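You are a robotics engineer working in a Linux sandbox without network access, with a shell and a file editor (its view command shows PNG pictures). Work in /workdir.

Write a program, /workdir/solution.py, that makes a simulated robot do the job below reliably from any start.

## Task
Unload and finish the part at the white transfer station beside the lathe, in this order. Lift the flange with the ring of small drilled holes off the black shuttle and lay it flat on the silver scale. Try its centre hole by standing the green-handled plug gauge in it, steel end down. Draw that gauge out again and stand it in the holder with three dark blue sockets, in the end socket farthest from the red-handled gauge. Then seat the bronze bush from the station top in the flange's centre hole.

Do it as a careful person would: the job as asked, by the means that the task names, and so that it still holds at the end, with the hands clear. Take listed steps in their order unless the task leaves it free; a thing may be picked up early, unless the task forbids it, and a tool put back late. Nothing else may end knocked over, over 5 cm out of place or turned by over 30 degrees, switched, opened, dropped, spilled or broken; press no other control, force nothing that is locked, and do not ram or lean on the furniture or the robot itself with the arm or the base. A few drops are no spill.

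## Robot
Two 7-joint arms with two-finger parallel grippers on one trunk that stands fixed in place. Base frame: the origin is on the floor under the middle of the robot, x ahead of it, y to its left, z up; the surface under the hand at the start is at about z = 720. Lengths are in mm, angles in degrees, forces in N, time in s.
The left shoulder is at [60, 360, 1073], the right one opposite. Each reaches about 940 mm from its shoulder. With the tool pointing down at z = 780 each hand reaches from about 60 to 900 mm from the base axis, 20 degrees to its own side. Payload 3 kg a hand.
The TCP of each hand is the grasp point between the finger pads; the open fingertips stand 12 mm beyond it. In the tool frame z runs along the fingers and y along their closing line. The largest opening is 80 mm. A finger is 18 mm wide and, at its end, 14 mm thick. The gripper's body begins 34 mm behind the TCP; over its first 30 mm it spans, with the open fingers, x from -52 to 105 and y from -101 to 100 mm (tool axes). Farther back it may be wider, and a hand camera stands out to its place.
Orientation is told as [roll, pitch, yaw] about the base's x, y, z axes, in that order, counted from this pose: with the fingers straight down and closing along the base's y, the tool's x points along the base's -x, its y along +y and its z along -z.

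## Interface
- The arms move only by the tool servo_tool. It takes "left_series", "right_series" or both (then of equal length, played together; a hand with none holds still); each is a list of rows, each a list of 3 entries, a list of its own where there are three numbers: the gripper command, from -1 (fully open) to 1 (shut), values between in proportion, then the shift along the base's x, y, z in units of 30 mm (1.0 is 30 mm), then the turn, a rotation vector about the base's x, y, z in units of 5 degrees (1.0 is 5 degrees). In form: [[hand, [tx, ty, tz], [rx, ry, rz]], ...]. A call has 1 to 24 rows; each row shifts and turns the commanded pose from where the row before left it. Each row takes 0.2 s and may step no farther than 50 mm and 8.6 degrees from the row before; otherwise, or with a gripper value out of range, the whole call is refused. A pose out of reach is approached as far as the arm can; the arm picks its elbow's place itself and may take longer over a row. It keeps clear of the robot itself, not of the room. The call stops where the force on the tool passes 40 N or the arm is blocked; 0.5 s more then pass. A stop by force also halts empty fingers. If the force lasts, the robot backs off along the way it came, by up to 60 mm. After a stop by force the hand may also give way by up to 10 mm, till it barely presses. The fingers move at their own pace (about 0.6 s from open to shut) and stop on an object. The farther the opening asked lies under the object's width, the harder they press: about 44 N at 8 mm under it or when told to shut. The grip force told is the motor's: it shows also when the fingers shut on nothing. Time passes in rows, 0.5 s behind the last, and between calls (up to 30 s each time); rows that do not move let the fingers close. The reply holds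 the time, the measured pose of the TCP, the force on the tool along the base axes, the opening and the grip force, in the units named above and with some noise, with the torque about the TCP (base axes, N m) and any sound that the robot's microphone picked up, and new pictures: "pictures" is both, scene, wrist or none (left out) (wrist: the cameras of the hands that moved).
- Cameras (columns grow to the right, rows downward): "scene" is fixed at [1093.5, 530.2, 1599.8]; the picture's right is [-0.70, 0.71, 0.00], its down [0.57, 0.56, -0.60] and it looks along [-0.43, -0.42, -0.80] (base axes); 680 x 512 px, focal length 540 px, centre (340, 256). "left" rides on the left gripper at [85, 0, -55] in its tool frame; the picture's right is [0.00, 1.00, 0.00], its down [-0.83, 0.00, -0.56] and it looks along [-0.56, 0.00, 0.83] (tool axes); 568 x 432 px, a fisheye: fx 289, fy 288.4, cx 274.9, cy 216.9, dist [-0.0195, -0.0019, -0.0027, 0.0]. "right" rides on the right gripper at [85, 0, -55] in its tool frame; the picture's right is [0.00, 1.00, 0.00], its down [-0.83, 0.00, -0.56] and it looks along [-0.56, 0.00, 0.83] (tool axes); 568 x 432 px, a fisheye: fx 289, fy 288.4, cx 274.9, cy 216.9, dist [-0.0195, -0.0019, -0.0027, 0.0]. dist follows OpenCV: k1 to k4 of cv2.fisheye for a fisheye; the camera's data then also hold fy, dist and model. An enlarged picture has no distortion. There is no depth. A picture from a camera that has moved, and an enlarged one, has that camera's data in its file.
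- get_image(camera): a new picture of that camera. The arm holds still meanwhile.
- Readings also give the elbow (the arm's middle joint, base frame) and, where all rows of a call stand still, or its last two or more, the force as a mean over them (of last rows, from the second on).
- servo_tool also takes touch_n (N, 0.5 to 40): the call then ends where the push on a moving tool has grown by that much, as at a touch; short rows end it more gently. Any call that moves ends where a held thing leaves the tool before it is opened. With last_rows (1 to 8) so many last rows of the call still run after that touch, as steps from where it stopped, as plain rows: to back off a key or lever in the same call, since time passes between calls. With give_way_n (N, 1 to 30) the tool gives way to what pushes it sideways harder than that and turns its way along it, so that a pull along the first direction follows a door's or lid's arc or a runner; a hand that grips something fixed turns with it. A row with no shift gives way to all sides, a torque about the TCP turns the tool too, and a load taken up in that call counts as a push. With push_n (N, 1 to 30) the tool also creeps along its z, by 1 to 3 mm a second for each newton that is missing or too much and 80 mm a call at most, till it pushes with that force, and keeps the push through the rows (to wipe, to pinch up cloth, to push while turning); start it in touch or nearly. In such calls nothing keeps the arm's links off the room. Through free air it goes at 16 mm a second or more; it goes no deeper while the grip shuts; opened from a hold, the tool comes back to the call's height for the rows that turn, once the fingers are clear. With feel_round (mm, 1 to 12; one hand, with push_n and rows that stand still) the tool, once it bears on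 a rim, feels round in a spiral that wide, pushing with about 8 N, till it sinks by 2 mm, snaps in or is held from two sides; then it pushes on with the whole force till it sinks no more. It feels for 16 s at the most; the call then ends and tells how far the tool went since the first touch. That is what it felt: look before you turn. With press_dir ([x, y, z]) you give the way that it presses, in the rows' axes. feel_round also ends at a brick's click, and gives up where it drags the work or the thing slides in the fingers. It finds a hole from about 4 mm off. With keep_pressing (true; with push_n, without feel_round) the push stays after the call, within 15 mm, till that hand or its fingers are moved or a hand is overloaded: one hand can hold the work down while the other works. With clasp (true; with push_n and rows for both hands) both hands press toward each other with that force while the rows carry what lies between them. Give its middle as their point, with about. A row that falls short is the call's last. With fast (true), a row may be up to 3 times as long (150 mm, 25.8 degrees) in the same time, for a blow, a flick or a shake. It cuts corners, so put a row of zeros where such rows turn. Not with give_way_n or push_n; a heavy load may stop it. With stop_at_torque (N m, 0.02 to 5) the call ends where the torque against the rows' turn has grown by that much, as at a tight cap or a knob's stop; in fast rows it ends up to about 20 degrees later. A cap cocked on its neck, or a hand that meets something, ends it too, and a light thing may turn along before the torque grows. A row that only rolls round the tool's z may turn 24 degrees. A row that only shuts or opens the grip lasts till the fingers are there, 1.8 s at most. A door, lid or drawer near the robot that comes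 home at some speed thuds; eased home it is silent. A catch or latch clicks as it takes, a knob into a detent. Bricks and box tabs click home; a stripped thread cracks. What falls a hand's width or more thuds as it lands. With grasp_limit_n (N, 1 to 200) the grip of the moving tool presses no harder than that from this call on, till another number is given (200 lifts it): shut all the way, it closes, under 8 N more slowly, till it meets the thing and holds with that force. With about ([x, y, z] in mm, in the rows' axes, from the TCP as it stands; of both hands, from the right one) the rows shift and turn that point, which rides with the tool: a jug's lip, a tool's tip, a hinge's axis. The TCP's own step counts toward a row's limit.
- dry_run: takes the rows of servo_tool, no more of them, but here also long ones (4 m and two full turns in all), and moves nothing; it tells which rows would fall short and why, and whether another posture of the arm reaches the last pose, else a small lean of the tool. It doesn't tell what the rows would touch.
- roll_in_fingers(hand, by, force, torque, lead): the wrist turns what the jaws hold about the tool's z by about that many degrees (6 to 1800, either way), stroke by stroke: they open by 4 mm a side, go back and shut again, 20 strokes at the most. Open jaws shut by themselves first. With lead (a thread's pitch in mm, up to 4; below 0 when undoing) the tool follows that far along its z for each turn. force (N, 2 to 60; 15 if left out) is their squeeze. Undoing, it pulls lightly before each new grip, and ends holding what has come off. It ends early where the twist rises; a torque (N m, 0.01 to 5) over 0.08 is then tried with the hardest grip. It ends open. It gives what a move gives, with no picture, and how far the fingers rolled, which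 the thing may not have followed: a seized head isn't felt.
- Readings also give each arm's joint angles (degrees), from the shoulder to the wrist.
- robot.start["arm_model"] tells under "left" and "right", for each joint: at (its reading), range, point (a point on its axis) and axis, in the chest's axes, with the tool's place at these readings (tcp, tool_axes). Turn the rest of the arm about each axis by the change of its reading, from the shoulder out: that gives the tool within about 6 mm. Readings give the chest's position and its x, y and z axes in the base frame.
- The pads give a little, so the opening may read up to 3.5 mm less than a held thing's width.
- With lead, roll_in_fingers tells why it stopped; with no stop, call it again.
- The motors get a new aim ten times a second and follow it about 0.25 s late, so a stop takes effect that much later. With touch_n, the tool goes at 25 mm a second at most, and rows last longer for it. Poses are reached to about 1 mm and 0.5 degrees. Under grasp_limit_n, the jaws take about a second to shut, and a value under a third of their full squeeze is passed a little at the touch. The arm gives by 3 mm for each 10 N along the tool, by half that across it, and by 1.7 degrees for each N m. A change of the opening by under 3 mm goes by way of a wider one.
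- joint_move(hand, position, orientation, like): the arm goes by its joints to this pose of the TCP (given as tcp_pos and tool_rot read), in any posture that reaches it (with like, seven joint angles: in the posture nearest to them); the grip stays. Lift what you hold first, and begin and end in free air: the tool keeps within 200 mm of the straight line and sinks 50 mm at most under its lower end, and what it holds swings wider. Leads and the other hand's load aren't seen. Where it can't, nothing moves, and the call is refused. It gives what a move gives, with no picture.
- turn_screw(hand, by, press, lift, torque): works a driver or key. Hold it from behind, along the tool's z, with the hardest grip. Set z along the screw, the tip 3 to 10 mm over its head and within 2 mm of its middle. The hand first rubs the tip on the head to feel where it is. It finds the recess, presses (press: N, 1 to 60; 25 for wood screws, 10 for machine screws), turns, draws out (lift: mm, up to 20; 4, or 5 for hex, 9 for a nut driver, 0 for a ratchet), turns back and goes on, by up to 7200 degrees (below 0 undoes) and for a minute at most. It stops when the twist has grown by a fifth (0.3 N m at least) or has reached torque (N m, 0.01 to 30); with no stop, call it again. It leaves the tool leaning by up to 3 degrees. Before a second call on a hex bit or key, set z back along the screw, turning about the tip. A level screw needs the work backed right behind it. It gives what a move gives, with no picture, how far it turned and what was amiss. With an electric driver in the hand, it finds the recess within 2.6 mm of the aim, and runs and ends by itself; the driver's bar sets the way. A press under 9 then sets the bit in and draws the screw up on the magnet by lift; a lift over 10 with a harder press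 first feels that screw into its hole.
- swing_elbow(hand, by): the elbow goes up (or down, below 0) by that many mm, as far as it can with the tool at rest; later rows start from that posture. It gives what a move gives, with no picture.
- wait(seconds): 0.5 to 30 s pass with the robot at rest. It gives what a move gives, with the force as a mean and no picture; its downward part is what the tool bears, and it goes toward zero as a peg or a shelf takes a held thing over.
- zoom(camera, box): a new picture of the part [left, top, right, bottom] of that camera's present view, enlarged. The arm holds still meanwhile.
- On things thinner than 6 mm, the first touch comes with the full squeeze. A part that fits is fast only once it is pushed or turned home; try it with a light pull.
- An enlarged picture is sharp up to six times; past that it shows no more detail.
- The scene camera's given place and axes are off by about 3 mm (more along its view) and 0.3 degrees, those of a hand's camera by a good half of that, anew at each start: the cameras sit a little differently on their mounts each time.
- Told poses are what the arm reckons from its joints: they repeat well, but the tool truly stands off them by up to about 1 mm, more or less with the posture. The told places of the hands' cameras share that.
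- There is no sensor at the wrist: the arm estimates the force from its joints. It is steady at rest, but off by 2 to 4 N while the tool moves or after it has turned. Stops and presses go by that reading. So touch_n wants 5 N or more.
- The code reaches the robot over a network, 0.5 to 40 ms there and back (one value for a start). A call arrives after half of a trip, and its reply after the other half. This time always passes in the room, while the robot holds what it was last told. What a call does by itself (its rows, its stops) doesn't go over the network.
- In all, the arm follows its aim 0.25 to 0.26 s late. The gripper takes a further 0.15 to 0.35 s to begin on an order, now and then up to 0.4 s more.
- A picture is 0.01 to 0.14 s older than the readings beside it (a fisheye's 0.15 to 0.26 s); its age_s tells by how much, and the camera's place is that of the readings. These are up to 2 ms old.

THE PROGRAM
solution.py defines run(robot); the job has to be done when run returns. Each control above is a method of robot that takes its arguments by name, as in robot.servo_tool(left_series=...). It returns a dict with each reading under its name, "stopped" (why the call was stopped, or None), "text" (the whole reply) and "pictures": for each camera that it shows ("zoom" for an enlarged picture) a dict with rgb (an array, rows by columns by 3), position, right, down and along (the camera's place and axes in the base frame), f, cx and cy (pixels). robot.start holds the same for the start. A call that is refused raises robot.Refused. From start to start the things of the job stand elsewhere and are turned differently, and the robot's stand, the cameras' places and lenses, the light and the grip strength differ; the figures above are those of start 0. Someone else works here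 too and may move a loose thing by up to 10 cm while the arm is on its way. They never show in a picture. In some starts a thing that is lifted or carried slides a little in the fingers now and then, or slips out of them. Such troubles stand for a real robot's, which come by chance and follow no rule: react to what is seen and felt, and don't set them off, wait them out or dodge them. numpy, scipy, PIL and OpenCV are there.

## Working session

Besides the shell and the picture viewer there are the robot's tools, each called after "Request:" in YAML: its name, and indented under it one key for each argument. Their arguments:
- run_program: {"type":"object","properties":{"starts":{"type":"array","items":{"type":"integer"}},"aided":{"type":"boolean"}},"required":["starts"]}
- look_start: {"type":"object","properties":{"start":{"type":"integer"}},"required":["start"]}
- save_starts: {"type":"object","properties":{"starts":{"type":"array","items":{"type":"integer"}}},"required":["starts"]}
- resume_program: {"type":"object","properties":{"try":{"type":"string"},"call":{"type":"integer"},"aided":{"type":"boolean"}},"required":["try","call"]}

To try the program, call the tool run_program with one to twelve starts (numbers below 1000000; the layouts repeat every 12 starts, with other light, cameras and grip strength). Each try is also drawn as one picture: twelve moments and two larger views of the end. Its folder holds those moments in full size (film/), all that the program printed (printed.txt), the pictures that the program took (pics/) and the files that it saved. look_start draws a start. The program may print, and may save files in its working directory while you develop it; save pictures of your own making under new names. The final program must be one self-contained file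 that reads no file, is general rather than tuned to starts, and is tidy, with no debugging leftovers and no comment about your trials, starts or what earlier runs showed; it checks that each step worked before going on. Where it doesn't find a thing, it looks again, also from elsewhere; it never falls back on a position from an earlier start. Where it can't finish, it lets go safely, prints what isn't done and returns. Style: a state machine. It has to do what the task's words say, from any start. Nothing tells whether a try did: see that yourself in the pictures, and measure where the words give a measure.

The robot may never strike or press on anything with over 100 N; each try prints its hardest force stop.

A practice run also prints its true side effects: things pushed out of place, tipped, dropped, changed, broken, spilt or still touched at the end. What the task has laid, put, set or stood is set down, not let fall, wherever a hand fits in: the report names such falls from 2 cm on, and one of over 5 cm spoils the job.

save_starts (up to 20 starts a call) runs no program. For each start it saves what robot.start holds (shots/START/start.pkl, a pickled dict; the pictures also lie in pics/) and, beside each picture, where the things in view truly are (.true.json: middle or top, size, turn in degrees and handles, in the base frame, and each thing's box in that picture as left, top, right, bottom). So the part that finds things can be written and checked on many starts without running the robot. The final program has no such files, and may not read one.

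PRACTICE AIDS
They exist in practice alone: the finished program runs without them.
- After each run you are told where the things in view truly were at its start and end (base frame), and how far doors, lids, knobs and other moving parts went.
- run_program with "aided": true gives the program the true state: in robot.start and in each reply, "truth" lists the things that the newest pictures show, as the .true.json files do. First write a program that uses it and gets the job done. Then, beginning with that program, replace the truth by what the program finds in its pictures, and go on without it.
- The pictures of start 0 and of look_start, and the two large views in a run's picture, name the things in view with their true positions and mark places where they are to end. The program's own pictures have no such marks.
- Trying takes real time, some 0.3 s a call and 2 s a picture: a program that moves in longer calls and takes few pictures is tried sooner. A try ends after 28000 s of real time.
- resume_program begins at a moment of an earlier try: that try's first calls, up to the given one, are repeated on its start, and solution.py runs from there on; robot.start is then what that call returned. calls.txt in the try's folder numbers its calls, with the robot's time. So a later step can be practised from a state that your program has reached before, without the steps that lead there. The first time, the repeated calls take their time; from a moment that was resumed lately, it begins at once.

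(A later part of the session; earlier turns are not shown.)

```bash
cd /workdir/dev; cat src/80_job*
```

```text
# ---------------------------------------------------------------- the job

SETBACKS_ALLOWED = 14
SAG_ROOM = 12.0
# Small, then large slips of a held thing: how far it has swung, slid aside and sagged.
SLIPS = (np.vstack([combinations(range(-24, 25, 8), [0], range(-7, 29, 7)),
                    combinations((-10, 0, 10), (-12, -6, 6, 12), (-5, 0, 5))]),
         combinations(range(-96, 97, 12), (-8, 0, 8), range(-10, 21, 10)))
# The fingers have little play round the flange; these shifts, round it and outward, are tried in turn.
FLANGE_SHIFTS = np.array([(0, -0.4), (0, -1.6), (2, -1.2), (-2, -1.2), (0, 1.2), (3.5, -1), (-3.5, -1), (0, -3)])
ENTRY_SHIFTS = (0.0, 0.8, -0.8, 0.0, 1.6, -1.6)     # likewise for a plug, along the camera's view
LOOKOUT_HEIGHT = STATION_TOP + 255.0
LOOKOUTS = np.array([[-400, -120, 0], [-400, 80, 0], [-100, 40, 0], [-60, -240, 0], [-400, -330, 0]])


class Cell:
    """The robot at the station: it looks, and moves its arms clear of what it has seen."""

    def __init__(self, robot):
        self.robot = robot
        self.arms = [Arm(robot, name) for name in ("left", "right")]
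        self.eyes = {arm: Camera(robot, arm.name, arm) for arm in self.arms}
        self.scene = Camera(robot, "scene")
        self.bench = Bench()
        self.held = self.hold = None

    def other(self, arm):
        return self.arms[arm is self.arms[0]]

    def nearer_arm(self, point):
        return min(self.arms, key=lambda arm: apart(arm.shoulder, point))

    def held_place(self):
        return self.arm.tool @ np.linalg.inv(self.hold)

    def check_grip(self):
        if self.held:
            least, most = HANDLING[self.held].widths
            if not least < self.arm.width < most:
                thing, self.held = self.held, None
                self.bench.forget(thing, middle_of(thing, self.held_place()))
                raise Setback(f"the {thing} is not in the fingers")

    # Moving.

    def planner(self, arm):
        other = self.other(arm)
        load = load_of(self.held, self.hold) if self.held and arm is self.arm else NO_LOAD
        if self.held == GAUGE:
            load = np.vstack([load, load + [0, 0, SAG_ROOM, 0]])
        solids = self.bench.obstacles(self.held) + other.solids(other.pose)
        return Planner(arm, solids, max(arm.width, arm.opening), load)

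    def went(self, stop):
        """Check that a move has run to its end, and that what was held still is."""
        self.check_grip()
        if stop:
            raise Setback(f"the arm did not get through ({stop})")

    def travel(self, arm, goal, short=0.0):
        """Go to a pose by a free way, slowly where there is little room; maybe stop short of it."""
        planner = self.planner(arm)
        corners = planner.route(arm.aim, goal)
        if corners is None:
            raise Setback(f"the {arm.name} arm finds no free way")
        poses = np.vstack([planner.paced(a, b) for a, b in zip(corners, corners[1:])])
        poses = poses[:np.argmax(apart(poses, goal) < short) + 1] if short else poses
        self.went(arm.play([*poses, poses[-1]]))
        if np.abs(arm.pose - arm.aim).max() > 3:
            arm.aim = arm.pose

    def withdraw(self, enough=ROUTE_ROOM):
        """Go straight up till the hand and what it holds have enough room, or as far as that helps."""
        poses = shifted(self.arm.aim, np.outer(np.arange(0, 70, 5), UP))
        best = self.planner(self.arm).room(poses).clip(max=enough).argmax()
        if best:
            self.went(self.arm.slide(poses[best], pace=4))

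    def park(self, arm):
        pose = np.r_[arm.shoulder + 520 * heading(20.0 * arm.side) + 10 * UP, 0, 0, 0]
        if np.abs(arm.aim - pose).max() > 10:
            self.travel(arm, pose)

    def engage(self, arm):
        """Make this the working arm, with the other out of its way."""
        self.park(self.other(arm))
        self.arm = arm

    # Looking.

    def take(self, camera):
        blockers = [solid for arm in self.arms for solid in
                    (placed(hand_solids(arm.width), arm.tool) if arm is camera.arm else arm.solids(arm.pose))]
        return camera.take(blockers)

    def behind_load(self, view):
        if not self.held:
            return view
        view = copy.copy(view)
        view.blockers = view.blockers + placed(MODELS[self.held].solids, self.held_place())
        return view

    def glance(self, camera=None):
        """Take a view, with the working hand's camera if no other is named, and learn from it."""
        view = self.take(camera or self.eyes[self.arm])
        if self.held and not camera:
            self.measure_hold(view)
        self.bench.review(self.behind_load(view), [name for name in MODELS if name != self.held])
        return view

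    def close_up(self, view, name, places):
        if name == FLANGE:
            return view
        return self.eyes[self.arm].enlarge(view, np.vstack([outline_points(name, place) for place in places]))

    def measure_hold(self, view):
        """See how the thing sits in the fingers: it may have slid, or swung about their closing line."""
        self.went(self.arm.play([self.arm.aim]))
        bench, name, place, tool = self.bench, self.held, self.held_place(), self.arm.tool
        views = [self.close_up(view, name, [place])]
        fit = unless_outdone(bench.track(views, name, place, 4, SETTLED),
                             bench.track(views, name, place, 8, LOOSE), 0.12 if name == FLANGE else 0.05)
        for enough, slips in zip((SURE_SCORE, SURE_SCORE - 0.1), SLIPS):
            if fit.score > enough:
                break
            across = tool[:3, 1]
            guesses = [turned_about(origin_of(tool), turn(swing * across))
                       @ frame(aside * np.cross(across, UP) - sag * UP) @ place for swing, aside, sag in slips]
            views = [self.close_up(view, name, guesses)]
            rough = best_fit(bench.measure(views, name, guess, 5, PINCHED) for guess in guesses
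                             if bench.exposure(view, name, guess) > 0.3)
            fit = unless_outdone(fit, bench.track(views, name, rough.frame, 4, LOOSE), 0.1)
        if fit.score > FIND_SCORE:
            self.hold = np.linalg.inv(untwisted(fit.frame, place)) @ tool

    def inspect(self, name, view):
        """Measure a thing that is close to the working hand."""
        place = self.bench.places[name]
        detail = self.close_up(view, name, [place])
        fit = self.bench.examine(self.behind_load(detail), name, place)
        if fit.score < KEEP_SCORE:
            self.bench.missing.add(name)
            raise Setback(f"the {name} is not where it was seen")
        self.bench.note(name, fit.frame, detail.grain(origin_of(place)))
        return self.bench.places[name]

    def look_over(self, point, yaw=None):
        """Look down on a point from above all that stands on the station."""
        yaw = self.arm.aim[5] if yaw is None else yaw
        backs, yaws = combinations([0, 70, 140, 210], yaw + np.arange(-270, 271, 15)).T
        spots = np.r_[point[:2], LOOKOUT_HEIGHT] - backs[:, None] * heading(yaws)
        poses = np.c_[spots, 0 * yaws, 0 * yaws, yaws]
        costs = 3 * tightness(self.planner(self.arm).room(poses)) + 0.4 * backs + 0.3 * np.abs(yaws - yaw)
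        if costs.min() < np.inf:
            self.travel(self.arm, poses[costs.argmin()])
        return self.glance()

    def search(self, names):
        """Look for those of the things that are missing: where they were, then all over the station."""
        def lost():
            return [name for name in names if name in self.bench.missing and name != self.held]

        if lost():
            self.glance(self.scene)
        points = [self.bench.last_seen[name] for name in lost() if name in self.bench.last_seen]
        points += list(carry_points(self.bench.station, LOOKOUTS))
        for point in points:
            if lost():
                self.engage(self.arm if self.held else self.nearer_arm(point))
                self.look_over(point)
            if lost():
                self.glance(self.scene)
        if lost() and not self.held:
            self.park(self.arm)
            view = self.glance(self.scene)
            for point in points:
                self.bench.review(self.scene.enlarge(view, point + ring(230, 50)[:, :3]), lost())
        if lost():
            raise Setback(f"not found: {', '.join(lost())}")


class Job(Cell):
    """The state machine.  Each state is a method that returns the next state."""

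    def __init__(self, robot):
        super().__init__(robot)
        self.steps = list(STEPS)
        self.setbacks = Counter()
        self.failed_poses = []
        self.entry_misses = 0
        self.surveyed = self.centred = False
        self.way = self.rest = None

    def run(self):
        state = self.survey
        while state:
            try:
                state = state()
            except (Setback, self.robot.Refused) as setback:
                print(f"Setback while going to {self.step.words}: {setback}.")
                state = self.retry(self.recover)

    def retry(self, state):
        self.setbacks[self.step] += 1
        return state if self.setbacks[self.step] <= SETBACKS_ALLOWED else self.give_up

    @property
    def step(self):
        return self.steps[0] if self.steps else STEPS[-1]

    @property
    def options(self):
        return Options(self.bench, self.step, [self.arm, self.other(self.arm)], self.failed_poses)

    @property
    def depth(self):
        return self.step.depth if self.way.support else 0.0

    def find_things(self):
        self.search([self.step.thing, self.step.support] + [RED_GAUGE] * (self.step is STOW_GAUGE))

    def in_hand(self):
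        return [Way(0.0, self.arm, self.arm.aim, self.hold)]

    def best_way(self):
        self.find_things()
        if self.held:
            return self.options.best_way(self.in_hand())
        return self.options.way_from(self.bench.places[self.step.thing])

    def choose_way(self):
        way = self.best_way()
        if way.cost == np.inf:
            self.bench.missing.update([self.step.thing, self.step.support])
            raise Setback(f"no hand can take the {self.step.thing} there")
        self.way = way
        self.engage(way.arm)

    def is_done(self, step):
        place = self.bench.places[step.thing]
        miss = origin_of(np.linalg.inv(seat_of(step, self.bench.places)) @ place)
        on_seat = scale_margin(miss) > -14 if step is LAY_FLANGE else np.hypot(*miss[:2]) < 7
        return on_seat and abs(miss[2]) < 5 and slant(axis_of(place)) < (5 if step is LAY_FLANGE else 10)

    def sight_home(self, rise=0.0):
        """Look at what is held and at its resting place; give the pose that brings them together."""
        view = self.glance()
        if self.depth:
            self.inspect(self.way.support, view)
            self.rest = frame(origin_of(seat_of(self.step, self.bench.places)), self.rest[:3, :3])
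        home = self.arm.poses(self.rest @ self.hold)
        planner = self.options.planner(self.arm, self.hold, self.way.support)
        if planner.length(home, self.way.put) > 20 or planner.room(raised(home, rise)[None])[0] < 1:
            raise Setback(f"the {self.held} has slid, or its resting place has moved")
        return home

    # The states.

    def survey(self):
        """Find the station and the things on it."""
        views = [self.take(camera) for camera in (self.scene, *self.eyes.values())]
        for arm, yaw in itertools.product(self.arms, (-20, 15, -55)):
            if self.bench.find_station(views):
                break
            self.engage(arm)
            self.travel(arm, np.r_[arm.shoulder + 520 * heading(yaw * arm.side) + 30 * UP, 0, 0, yaw * arm.side])
            views = [self.take(camera) for camera in (self.scene, self.eyes[arm])]
        if self.bench.station is None:
            print("The station was not found.")
            return self.give_up
        middle = carry_points(self.bench.station, np.array([[-260.0, -100.0, 0.0]]))[0]
        self.engage(self.nearer_arm(middle))
        overview = self.look_over(middle, bearing(self.bench.station[:3, 0]) - 90 * self.arm.side)
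        fit = self.bench.fit_station([overview, *views[1:]], STANDING)
        if fit.score > KEEP_SCORE:
            self.bench.station = fit.frame
        self.scene.correct(self.bench.station, self.bench.fit_station(views[:1], (8, 8, 8, 0, 0, 0)))
        for view in views[::-1]:
            self.bench.review(view, [name for name in MODELS if name in self.bench.missing])
        self.surveyed = True
        return self.locate

    def locate(self):
        """See where the step's things are now, and choose a hand and a hold."""
        way = self.best_way()
        point = self.bench.last_seen[self.step.thing]
        if way.cost == np.inf or self.setbacks[self.step]:
            self.engage(way.arm or self.nearer_arm(point))
            self.look_over(point, self.arm.aim[5] + 60 * (self.setbacks[self.step] % 3 - 1))
        elif apart(way.arm.pose, way.pick) > 60:
            self.engage(way.arm)
            self.look_over(point, way.pick[5])
        if self.step.support == FLANGE and not self.is_done(LAY_FLANGE):
            self.steps.insert(0, LAY_FLANGE)
            return self.retry(self.verify)
        if self.step.thing != FLANGE and self.is_done(self.step):
            return self.verify
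        self.choose_way()
        return self.approach

    def approach(self):
        """Bring the open fingers over the thing, and measure it from there."""
        thing, arm, way = self.step.thing, self.arm, self.way
        expected = self.bench.places[thing]
        arm.opening = HANDLING[thing].opening
        self.travel(arm, raised(way.pick, HOVER))
        seen = untwisted(self.inspect(thing, self.glance()), expected)
        if self.is_done(self.step) and thing != FLANGE:
            return self.verify
        pose = arm.poses(seen @ np.linalg.inv(expected) @ frame_of(way.pick))
        if has_fallen(thing, expected):
            pose[3:5] = way.pick[3:5]
        planner = self.options.planner(arm)
        if (planner.length(pose, way.pick) > 25 or axis_of(seen) @ axis_of(expected) < 0.95
                or planner.room(planner.line(arm.aim, pose)).min() < 2):
            raise Setback(f"the {thing} or something near it is not where it was seen")
        self.way = way._replace(pick=pose)
        return self.grip

    def grip(self):
        """Lower the fingers round the thing and shut them."""
        thing, arm, pose = self.step.thing, self.arm, self.way.pick
        place = self.bench.places[thing]
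        way_in, goals = 25 * UP, [pose]
        if thing == FLANGE:
            way_in = 28 * axis_of(place)
            along = unit(np.cross(way_in, pose[:3] - origin_of(place)))
            goals = shifted(pose, FLANGE_SHIFTS @ [along, np.cross(along, axis_of(place))])
        self.failed_poses.append(pose)
        self.went(arm.slide(shifted(pose, 1.5 * way_in)))
        for goal in goals:
            self.went(arm.settle(shifted(goal, way_in)))
            if arm.feel(goal, within=4):
                break
        else:
            raise Setback(f"the fingers met something before they were round the {thing}")
        arm.set_fingers(0.0)
        self.held, self.hold = thing, self.way.hold
        self.check_grip()
        self.failed_poses.pop()
        hanging = thing == GAUGE and slant(axis_of(self.held_place())) < 5
        return self.swing_up if hanging and has_fallen(thing, place) else self.lift

    def swing_up(self):
        """Raise the handle of a fallen gauge in a light grip, so that it swings upright on its plug."""
        arm, place = self.arm, self.bench.places[GAUGE]
        hinge = unit(np.cross(axis_of(place), UP))
        pivot = origin_of(place) - PLUG_RADIUS * np.cross(hinge, axis_of(place))
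        spoke = arm.pose[:3] - 4 * UP - pivot
        arc = turn(np.outer(np.linspace(0, slant(axis_of(place)), 36), hinge)) @ spoke - spoke
        paths = [shifted(arm.aim, arc * [share, share, 1.03]) for share in (0.9, 0.5, 0.0)]
        planner = self.options.planner(arm)
        arm.set_fingers(0.0, LIGHT_GRIP)
        self.went(arm.play(max(paths, key=lambda path: min(planner.room(path[4:]).min(), 10))))
        arm.set_fingers(0.0)
        return self.lift

    def lift(self):
        """Lift the thing clear, and see how it is held."""
        self.went(self.arm.slide(raised(self.arm.aim, LIFT), pace=4))
        self.bench.forget(self.held, self.arm.pose[:3])
        self.glance()
        return self.carry

    def carry(self):
        """Bring the thing over its resting place, with a look ahead on the way."""
        for short in (150.0, 0.0):
            self.choose_way()
            self.withdraw(LEAST_ROOM)
            self.travel(self.arm, raised(self.way.put, LIFT), short)
            if short:
                self.glance(self.scene)
                self.glance()
        self.rest = frame_of(self.way.put) @ np.linalg.inv(self.hold)
        return self.shift_grip if self.depth and grip_shift(self.held, self.hold) else self.align

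    def shift_grip(self):
        """Stand the bush beside the bore, and take it by the collar, which leaves its sleeve free."""
        arm, rise = self.arm, grip_shift(BUSH, self.hold)
        self.sight_home(rise)
        ledge = self.rest @ LEDGE
        pose = arm.poses(ledge @ self.hold)
        self.went(arm.settle(raised(pose, 8)))
        stands = arm.feel(raised(pose, -3), within=7)
        self.went(None if stands else "the bush met something")
        arm.set_fingers(2 * COLLAR_RADIUS + 8)
        self.held = None
        self.bench.note(BUSH, ledge)
        self.went(arm.slide(raised(pose, grip_shift(BUSH, self.hold)), pace=4))
        arm.set_fingers(0.0)
        self.held, self.hold = BUSH, np.linalg.inv(ledge) @ arm.tool
        self.way = self.way._replace(put=raised(self.way.put, rise))
        self.went(arm.slide(raised(arm.aim, 6), pace=3))
        return self.align

    def align(self):
        """Line the thing up just over its resting place, by sight."""
        arm, way = self.arm, self.way
        for _ in range(4):
            goal = raised(self.sight_home(), self.depth + 6)
            miss = np.linalg.norm(goal[:3] - arm.pose[:3])
            self.went(arm.settle(goal))
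            if miss < 2.5 or not self.depth:
                break
        return self.check_scale if way.support == SCALE else self.enter if way.side else self.lower

    def check_scale(self):
        """Make sure that the scale is still under the flange; else go back to where it can be seen."""
        place = self.bench.places[SCALE]
        views = [self.behind_load(self.take(camera)) for camera in (self.eyes[self.arm], self.scene)]
        fit = self.bench.track(views, SCALE, place)
        there = fit.score > FIND_SCORE and apart(origin_of(fit.frame), origin_of(place)) < 8
        if not there and self.setbacks[self.step] < 4:
            self.bench.missing.add(SCALE)
            self.went(self.arm.slide(raised(self.way.put, LIFT)))
            self.travel(self.arm, self.way.pick)
            raise Setback("the scale is not where it was seen")
        return self.lower

    def enter(self):
        """Dip the edge of the tilted thing into the bore, and right it against the bore's wall."""
        arm = self.arm
        mouth = self.rest @ frame([ENTRY_SHIFTS[self.entry_misses % len(ENTRY_SHIFTS)], 0, self.depth])
        stages = np.vstack([np.linspace(a, b, 9) for a, b in zip(ENTRY_PATH, ENTRY_PATH[1:])])
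        poses = [arm.poses(mouth @ entry(self.way.side, *stage) @ self.hold) for stage in stages]
        self.went(arm.settle(poses[0]))
        self.went(arm.play(poses))
        if arm.pose[2] > arm.aim[2] + 2.2:
            self.entry_misses += 1
            raise Setback(f"the {self.held} stands on the edge of the bore")
        self.entry_misses = 0
        return self.lower

    def lower(self):
        """Lower the thing until it bears on its support, or is well inside it."""
        arm = self.arm
        home = arm.poses(self.rest @ self.hold)
        down = arm.feel(raised(arm.aim, home[2] - 8 - arm.aim[2]), within=8 + max(self.depth - 9, 6),
                        forces=(10, 14, 19))
        self.check_grip()
        if not down:
            self.failed_poses.append(self.way.put)
            raise Setback(f"the {self.held} does not go down")
        if self.way.side:
            dragged = frame((origin_of(self.held_place()) - origin_of(self.rest)) * [1, 1, 0])
            self.rest = dragged @ self.rest
            self.bench.note(FLANGE, dragged @ self.bench.places[FLANGE])
        return self.release

    def release(self):
        """Let go, and draw the fingers clear."""
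        arm, thing = self.arm, self.held
        if self.depth:
            self.went(arm.slide(raised(arm.aim, 1.5)))
        arm.set_fingers(HANDLING[thing].opening)
        self.held = None
        self.bench.note(thing, self.rest if slant(axis_of(self.rest)) > 40 else frame(origin_of(self.rest)))
        if thing == BUSH and self.way.support:
            return self.press_home
        self.went(arm.slide(raised(arm.aim, HOVER), pace=5))
        if self.way.support:
            return self.verify
        self.glance()
        return self.retry(self.locate)

    def press_home(self):
        """Push the bush down with the fingertips until its collar bears."""
        arm = self.arm
        self.went(arm.slide(raised(arm.aim, 20), pace=5))
        arm.set_fingers(12.0)
        tip = carry_points(arm.tool, FINGERTIP * UP[None])[0]
        self.went(arm.slide(shifted(arm.aim, (origin_of(self.rest) - tip) * [1, 1, 0])))
        arm.feel(raised(arm.aim, origin_of(self.rest)[2] + BUSH_TOP - 6 - tip[2]), within=8, forces=(14, 20))
        self.went(arm.slide(raised(arm.aim, HOVER - 10)))
        arm.set_fingers(FULL_OPENING)
        return self.verify

    def verify(self):
        """Check that the thing rests by itself where it should."""
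        step = self.step
        self.robot.wait(seconds=1.5)
        if step is LAY_FLANGE:
            self.bench.missing.add(SCALE)
            self.inspect(FLANGE, self.look_over(self.bench.last_seen[FLANGE]))
        else:
            view = self.glance()
            self.inspect(step.thing, view)
            self.inspect(step.support, view)
        self.find_things()
        if not self.is_done(step):
            raise Setback(f"the {step.thing} does not rest where it should")
        if step is LAY_FLANGE and not self.centred and self.can_centre():
            self.centred = True
            return self.locate
        print(f"Done: {step.words}.")
        del self.steps[:1]
        return self.locate if self.steps else self.finish

    def can_centre(self):
        """Whether a new hold would bring the flange clearly nearer to the middle of the scale."""
        way = self.options.direct(self.options.picks(self.bench.places[FLANGE]))
        if way.cost == np.inf:
            return False
        scale, flange = (origin_of(self.bench.places[name]) for name in (SCALE, FLANGE))
        return apart(origin_of(frame_of(way.put) @ np.linalg.inv(way.hold)), scale) < apart(flange, scale) - 20

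    def recover(self):
        """Get clear, and take the step up again."""
        if not self.held:
            self.arm.set_fingers(max(self.arm.opening, HANDLING[self.step.thing].opening))
        self.withdraw()
        return self.carry if self.held else self.locate if self.surveyed else self.survey

    def finish(self):
        """Get clear, and see that all is still as it was left."""
        self.look_over(self.bench.last_seen[FLANGE])
        self.park(self.arm)
        self.glance(self.scene)
        self.steps = [step for step in (STOW_GAUGE, SEAT_BUSH) if not self.is_done(step)]
        if self.steps:
            raise Setback(f"the {self.step.thing} seems to have been moved")
        print("The job is done.")

    def give_up(self):
        """Set down what is held, get clear, and tell what is left."""
        arm, troubles = self.arm, (Setback, self.robot.Refused)
        if self.held:
            with contextlib.suppress(*troubles, StopIteration):
                self.withdraw()
                self.travel(arm, raised(next(self.options.stopovers(self.in_hand()))[0].put, HOVER))
            with contextlib.suppress(*troubles):
                arm.feel(raised(arm.aim, STATION_TOP - arm.aim[2]), within=0)
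        with contextlib.suppress(*troubles):
            self.held = None
            arm.set_fingers(max(arm.opening, HANDLING[self.step.thing].opening))
            arm.slide(raised(arm.aim, HOVER), pace=5)
            self.park(arm)
        print("Not done: " + "; ".join(step.words for step in self.steps) + ".")


def run(robot):
    Job(robot).run()
```

```bash
cd /workdir/dev; cat src/40_bench* src/60_robot*
```

```text
# ---------------------------------------------------------------- finding things

# Freedoms: how far a thing may be off its place, along and about its own axes.
STANDING, LYING, LOOSE = (8, 8, 0, 0, 0, 8), (0, 8, 8, 20, 0, 0), (8, 8, 8, 8, 8, 8)
SETTLED, PINCHED = (3, 3, 0, 0, 0, 8), (3, 2, 3, 1, 4, 8)
KEEP_SCORE, FIND_SCORE, SURE_SCORE, CLOSE_SCORE = 0.42, 0.58, 0.72, 0.86
QUARTERS = np.arange(0, 360, 90)


def outline_points(name, place):
    return carry_points(place, MODELS[name].shape.outline(np.array([1e3, 0, 1e3]))[:, :3])


def bounds(name, place):
    """The middle and radius of a sphere round a thing's outline."""
    points = outline_points(name, place)
    middle = (points.min(axis=0) + points.max(axis=0)) / 2
    return middle, np.linalg.norm(points - middle, axis=1).max()


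def middle_of(name, place):
    return bounds(name, place)[0]


def tipped(point, height, yaw, tilt):
    """The frame of a tilted thing, given the point of its axis at that height over its foot."""
    return frame(point) @ spin(yaw) @ frame(np.zeros(3), turn([0, tilt, 0])) @ frame(-UP * height)


def leaning(places):
    """Each level place of the flange, and the same with its rim dipped to four sides."""
    return [place @ turned_about(UP * FLANGE_TOP, turn(lean))
            for place in places for lean in [np.zeros(3), *(13 * heading(QUARTERS))]]


def is_level(place):
    return abs(wrap(slant(axis_of(place)), 180)) < 0.01


def freedom_of(name, place):
    """How a thing at rest may be off its place without leaving the surface under it."""
    if name == BUSH and abs(slant(axis_of(place)) - BUSH_LIE) < 3:
        return LYING
    return STANDING if is_level(place) else LOOSE


def sockets(holder):
    return holder @ frame([[x, 0, SOCKET_FLOOR] for x in SOCKET_PITCH * np.arange(-1, 2)])


class Bench:
    """What is known of the station and of the things on it.

    A missing thing has to be seen again before it is used.  Till then its last place, if it
    has one, is still kept clear of.  The grain tells how finely a place was seen.
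    """

    def __init__(self):
        self.station = None
        self.places = {}
        self.grains = {}
        self.last_seen = {}
        self.missing = set(MODELS)

    def fixed(self, solids):
        return [] if self.station is None else placed(solids, self.station)

    def things(self, *without):
        return [solid for name, place in self.places.items() if name not in without
                for solid in placed(MODELS[name].solids, place)]

    def solids(self, *without):
        return self.fixed(STATION_SOLIDS) + self.things(*without)

    def obstacles(self, *without):
        rims = [FLANGE_RIM.within(self.places[FLANGE])] if FLANGE in self.places.keys() - without else []
        return self.fixed(STATION_FLOORS + KEEP_OUT) + self.solids(*without) + rims

    def holes(self):
        """The places where a plug can stand inside another thing."""
        holes = list(sockets(self.places[HOLDER])) if HOLDER in self.places else []
        return holes + ([self.places[FLANGE]] if FLANGE in self.places else [])

    def note(self, name, place, grain=np.inf):
        """Take note of a place.  A flange that is nearly flat on the scale is flat on it."""
        gap = origin_of(place)[2] - STATION_TOP - SCALE_TOP
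        if name == FLANGE and slant(axis_of(place)) < 4 and abs(gap) < 4:
            place = frame(origin_of(place) + BORE_MOUTH * (axis_of(place) - UP) - gap * UP)
        self.places[name], self.grains[name] = place, grain
        self.last_seen[name] = middle_of(name, place)
        self.missing.discard(name)

    def forget(self, name, point):
        self.places.pop(name, None)
        self.last_seen[name] = point
        self.missing.add(name)

    def over_station(self, point):
        x, y, _ = (point - origin_of(self.station)) @ self.station[:3, :3]
        return STATION_X[0] - 15 < x < STATION_X[1] + 15 and STATION_Y[0] - 15 < y < STATION_Y[1] + 25

    def find_station(self, views):
        """Look for the flange, and round it for the station's edges."""
        shape = MODELS[FLANGE].shape
        level = frame(UP * (STATION_TOP + SHUTTLE_PIN))
        for view in views:
            for guess in leaning(sweep(view, shape, level, (0, 1150), (-1100, 1100), [0], 6.0, 5)):
                flange = fit_shape([view], shape, guess, (12, 12, 0, 12, 12, 0), 18)
                if flange.score < FIND_SCORE:
                    continue
                plane = frame([*origin_of(flange.frame)[:2], STATION_TOP])
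                for place in sweep(view, STATION, plane, (-40, 40), (-40, 40), np.arange(0, 360, 1.5), 5.0, 2):
                    fit = fit_shape(views, STATION, place, STANDING, 14)
                    if fit.score > KEEP_SCORE:
                        self.station = fit.frame
                        self.note(FLANGE, flange.frame)
                        return True
        return False

    def fit_station(self, views, freedom):
        views = [view.toward(origin_of(self.station), 2000, self.things()) for view in views]
        return fit_shape(views, STATION, self.station, freedom, 12)

    def measure(self, views, name, guess, reach, freedom=None):
        """Fit a thing near a guess; the score counts its paint too."""
        model = MODELS[name]
        middle, radius = bounds(name, guess)
        views = [view.toward(middle, radius, self.solids(name)) for view in views]
        place, score = fit_shape(views, model.shape, guess, freedom or freedom_of(name, guess), reach)
        if model.paint is None:
            return Fit(place, score)
        view = views[0]
        spots = carry_points(place, model.spots)
        columns, rows = np.rint(view.pixels(spots[view.sees(spots)])).astype(int).T
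        share = model.paint.shows(view.hsv[rows, columns]).sum() / max(len(rows), 1)
        if view.grain(middle) > 0.75:
            # A coarse view does not tell how far off a small thing is.
            found = middle_of(name, place)
            place = frame(view.at_height(view.pixels(found), middle[2]) - found) @ place
        return Fit(place, score * min(1.0, share / 0.8))

    def exposure(self, view, name, place):
        """The share of a thing that the view would show."""
        view = view.toward(*bounds(name, place), self.solids(name))
        return view.sees(outline_points(name, place)).mean()

    def landings(self, view, name, place):
        """A place on the station top, and those along its line of sight that rest on other things."""
        hull = carry_points(place, MODELS[name].hull)
        sight = view.eye - hull.mean(axis=0)
        shifts = np.outer(np.arange(3.0, 70.0, 2.0), sight / max(sight[2], 1.0))
        gaps = [solid.distance(hull + shifts[:, None]).min(axis=1)
                for solid in self.fixed(STATION_FLOORS) + self.solids(name)]
        free = np.min(gaps, axis=0) > -1.0
        return [place, *(frame(shifts[1:][free[1:] & ~free[:-1]]) @ place)]

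    def patches(self, view, name, height):
        """Patches of a thing's paint over the station, as points at that height above it."""
        patches = [view.at_height(blob, STATION_TOP + height) for blob in blobs(view, MODELS[name].paint)]
        return [points for points in patches if self.over_station(points.mean(axis=0))]

    def scale_guesses(self, view, anywhere):
        """Near where it was, the scale may be half hidden; so more places are tried there."""
        guesses = list(itertools.islice((place for place in anywhere if self.plausible(view, SCALE, place)), 4))
        if SCALE in self.places:
            for yaws in np.arange(-14, 166, 4).reshape(5, -1):
                guesses += sweep(view, MODELS[SCALE].shape, self.places[SCALE], (-120, 120), (-120, 120), yaws, 3.5, 2)
        return [place @ spin(flip) for place in guesses for flip in (0, 180)]

    def upright_guesses(self, view, name):
        def swept(height, yaws, cell, count):
            plane = self.station @ frame(UP * height)
            return sweep(view, MODELS[name].shape, plane, STATION_X, STATION_Y, yaws, cell, count)

        if name == FLANGE:
            return [place for height in (SHUTTLE_PIN, SCALE_TOP, 0) for place in swept(height, [0], 6.0, 2)]
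        if name == SCALE:
            return self.scale_guesses(view, swept(0, np.arange(0, 360, 4), 3.5, 30))
        if name == HOLDER:
            return swept(0, np.arange(0, 180, 6), 3.0, 5)
        guesses = self.holes()
        if name == BUSH:
            return guesses + swept(0, [0], 2.0, 3)
        foot = SOCKET_FLOOR if name == RED_GAUGE else 0.0
        for height, sense in ((GAUGE_TOP, 1), (PLUG_TOP, -1)):
            for blob in blobs(view, MODELS[name].paint)[:8]:
                points = view.at_height(blob, STATION_TOP + foot + height)
                away = sense * apart(points, view.eye)
                end = points[away > away.max() - 2 * HANDLE_RADIUS].mean(axis=0)
                guesses.append(frame(end - UP * height))
        return guesses

    def fallen_guesses(self, view, name, upright):
        if name == FLANGE:
            return [place for place in leaning(upright[:4]) if not is_level(place)]
        guesses = [place for place in upright if name == GAUGE and origin_of(place)[2] < STATION_TOP + 1]
        patches = [points for points in self.patches(view, name, PLUG_RADIUS)
                   if 12 < np.ptp(points, axis=0).max() < (135 if name == GAUGE else 70)]
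        for points in patches[:3]:
            middle = points.mean(axis=0)
            if name == GAUGE:
                yaw = bearing(np.linalg.eigh(np.cov(points.T))[1][:, -1])
                guesses += [tipped(middle - UP * 3.5, (PLUG_TOP + GAUGE_TOP) / 2, yaw + flip, GAUGE_LIE)
                            for flip in (0, 180)]
            else:
                guesses += [tipped(middle + UP * 1.5, BUSH_TOP / 2, yaw, BUSH_LIE) for yaw in range(0, 360, 30)]
                guesses += [tipped(middle, BUSH_TOP / 2, 0, tilt) for tilt in (0, 180)]
        guesses = [place for guess in guesses if self.over_station(origin_of(guess))
                   for place in self.landings(view, name, guess)]
        if name == BUSH and FLANGE in self.places:
            mouth = origin_of(self.places[FLANGE]) + UP * BORE_MOUTH
            guesses += [tipped(mouth + UP * 6, 8, yaw, tilt) for yaw in range(0, 360, 40) for tilt in (20, 42)]
        return guesses

    def plausible(self, view, name, place):
        """Whether a thing could be there: over the station, inside nothing else, and in sight."""
        hull = carry_points(place, MODELS[name].hull)
        solids = self.fixed(STATION_SOLIDS)
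        in_hole = any(apart(origin_of(hole), origin_of(place)) < 9 for hole in self.holes())
        if name in CARRIED and not (in_hole and slant(axis_of(place)) < 60):
            solids += self.fixed(STATION_FLOORS) + self.things(name, *self.missing)
        gaps = np.min([solid.distance(hull + 8 * UP) for solid in solids], axis=0)
        return (self.over_station(hull.mean(axis=0)) and np.mean(gaps < -2) < 0.06
                and self.exposure(view, name, place) > (0.25 if name == SCALE else 0.45))

    def best_of(self, view, name, guesses):
        fits = [self.measure([view], name, guess, 18 if name == FLANGE else 7)
                for guess in guesses if self.plausible(view, name, guess)]
        fits = [self.measure([view], name, fit.frame, 4) for fit in fits if fit.score > FIND_SCORE / 2]
        return best_fit(fit for fit in fits if fit.score > FIND_SCORE and self.plausible(view, name, fit.frame))

    def discover(self, view, name):
        """Look for a thing anywhere on the station, first as it should stand, then as it may have fallen."""
        upright = self.upright_guesses(view, name)
        fit = self.best_of(view, name, upright)
        if name in CARRIED and fit.score < CLOSE_SCORE:
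            fit = unless_outdone(fit, self.best_of(view, name, self.fallen_guesses(view, name, upright)), 0.1)
        return fit

    def track(self, views, name, place, reach=8, freedom=None):
        """Fit a thing where it should be; a hexagonal handle is tried at several turns."""
        turns = (0, 20, -20) if name == GAUGE else (0,)
        fit = best_fit(self.measure(views, name, place @ spin(angle), reach, freedom) for angle in turns)
        return best_fit([fit, *(self.measure(views, name, guess, 2, freedom) for guess in (fit.frame, place))])

    def examine(self, view, name, place):
        """Fit a thing in a close view; where that goes poorly, try it aside, tilted, nearer and farther."""
        fit = self.track([view], name, place, 5)
        if fit.score > CLOSE_SCORE or name not in CARRIED:
            return fit
        beside = best_fit(self.track([view], name, aside @ place, 5) for aside in frame(4 * heading(QUARTERS)))
        fit = unless_outdone(fit, beside, 0.05)
        sight = unit(middle_of(name, fit.frame) - view.eye)
        loose = best_fit(self.track([view], name, frame(sight * shift) @ fit.frame, 5, LOOSE)
                         for shift in ((0,) if name == FLANGE else (0, -10, 10, -22, 22)))
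        return unless_outdone(fit, loose, 0.2 if name == FLANGE else 0.1)

    def has_moved(self, view, name, place):
        """Whether a view that shows a thing at this place contradicts its known place."""
        known = self.places[name]
        middles = np.array([middle_of(name, known), middle_of(name, place)])
        return (np.linalg.norm(np.diff(view.pixels(middles), axis=0)) > 4 + 3 / view.grain(middles[0])
                or (axis_of(known) @ axis_of(place) < 0.9 and view.grain(middles[0]) < 1.3))

    def review(self, view, names):
        """Bring the things' places up to date with a view."""
        for name in names:
            lost = name in self.missing
            fit = NO_FIT
            if name in self.places and self.exposure(view, name, self.places[name]) > (0.4 if lost else 0.6):
                fit = self.track([view], name, self.places[name])
            elif not lost:
                continue
            if fit.score < SURE_SCORE:
                fit = unless_outdone(fit, self.discover(view, name), 0.05 if lost else 0.15)
            grain = view.grain(origin_of(fit.frame))
            if fit.score > (FIND_SCORE if lost else KEEP_SCORE):
                if lost or grain < self.grains[name] or self.has_moved(view, name, fit.frame):
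                    self.note(name, fit.frame, grain)
            elif grain < 1.5:
                self.missing.add(name)


# ---------------------------------------------------------------- arms and cameras

FULL_GRIP, LIGHT_GRIP = 200.0, 6.0


class Setback(Exception):
    """Something did not go as it should; the job may try again."""


class Arm(Build):
    """Moves one arm and keeps its latest readings."""

    def __init__(self, robot, name):
        start = robot.start
        shoulder = np.array(start["arm_model"][name]["point"][1]) @ np.array(start["chest axes"])
        super().__init__(start["chest position"] + shoulder, 1 if name == "left" else -1)
        self.robot, self.name = robot, name
        self.opening = FULL_OPENING
        self.read(start)
        self.aim = self.pose

    def read(self, reply):
        self.tool = frame_of([*reply[f"{self.name}_tcp_pos"], *reply[f"{self.name}_tool_rot"]])
        self.pose = self.poses(self.tool)
        self.width = reply[f"{self.name}_width"]

    def play(self, poses, **options):
        """Pass through the poses, one in each row.  Tell why the arm stopped early, if it did."""
        for first in range(0, len(poses), 24):
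            part = np.array([self.aim, *poses[first:first + 24]])
            axes = Rotation.from_euler("xyz", part[:, 3:], degrees=True)
            turns = (axes[1:] * axes[:-1].inv()).as_rotvec(degrees=True)
            rows = [[1 - 2 * self.opening / FULL_OPENING, (step / 30).tolist(), (twist / 5).tolist()]
                    for step, twist in zip(np.diff(part[:, :3], axis=0), turns)]
            reply = self.robot.servo_tool(**{f"{self.name}_series": rows}, **options)
            self.read(reply)
            self.aim = part[-1]
            lag = np.abs(self.pose - self.aim)
            if reply["stopped"] or lag[:3].max() > 15 or lag[3:].max() > 6:
                self.aim = self.pose
                return reply["stopped"] or "it fell short"
        return None

    def slide(self, goal, pace=8.0, **options):
        """Go straight to a pose, by that many mm in each row, and come to rest."""
        change = np.abs(goal - self.aim)
        rows = int(max(np.linalg.norm(change[:3]) / pace, change[3:].sum() / 3)) + 1
        return self.play([*np.linspace(self.aim, goal, rows + 1)[1:], goal], **options)

    def settle(self, goal):
        """Go to a pose nearby, and take out what error the arm leaves."""
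        for _ in range(3):
            stop = self.slide(goal)
            error = np.abs(self.pose - goal)
            if stop or (error[:3].max() < 0.6 and error[3:5].max() < 0.4):
                return stop
            self.aim = goal + 0.8 * (self.pose - goal)
        self.aim = goal
        return None

    def feel(self, goal, within, forces=(10.0, 13.0)):
        """Creep down to a pose until something is touched; tell whether that is near enough to it.

        The force is only an estimate, so a touch that comes too early is tried again.
        """
        for force in forces:
            self.slide(goal, pace=2.5, touch_n=force)
            near = np.linalg.norm(self.pose[:3] - goal[:3]) < within
            if self.pose[2] > self.aim[2] + 1.5:
                self.slide(raised(self.aim, self.pose[2] - self.aim[2]))
            if near:
                return True
        return False

    def set_fingers(self, opening, force=FULL_GRIP):
        self.opening = opening
        self.play([self.aim] * 4, grasp_limit_n=force)


class Camera:
    """Takes views, corrected for the camera's tint and for how it sits on its mount."""

    def __init__(self, robot, name, arm=None):
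        self.robot, self.name, self.arm = robot, name, arm
        self.first = robot.start["pictures"][name]
        self.cast = colour_cast(self.first)
        self.offset = np.zeros(3)
        if arm:
            view = self.view(self.first)
            guesses = [arm.tool @ frame([0.83 * k, y, -0.56 * k]) for k in (-3, 0, 3) for y in (-1.5, 1.5)]
            self.correct(arm.tool, best_fit(fit_shape([view], OPEN_FINGERS, guess, (3, 3, 3, 0, 0, 0), 4)
                                            for guess in guesses))

    def mount_axes(self):
        return self.arm.tool[:3, :3] if self.arm else np.eye(3)

    def correct(self, known, fit):
        """Shift the camera so that a thing of known place is seen there."""
        if fit.score > FIND_SCORE:
            self.offset += (origin_of(known) - origin_of(fit.frame)) @ self.mount_axes()

    def view(self, picture, blockers=()):
        return View(picture, picture["position"] + self.mount_axes() @ self.offset, self.cast, blockers)

    def take(self, blockers):
        return self.view(self.robot.get_image(camera=self.name)["pictures"][self.name], blockers)

    def enlarge(self, view, points):
        """An enlarged view of those of the points that the view has in its frame."""
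        pixels = view.pixels(points[view.frames(points)])
        if not len(pixels):
            return view
        corners = np.clip([pixels.min(axis=0) - 20, pixels.max(axis=0) + 20], 0, view.size)
        reply = self.robot.zoom(camera=self.name, box=[int(k) for k in corners.ravel()])
        return self.view(reply["pictures"]["zoom"], view.blockers)
```

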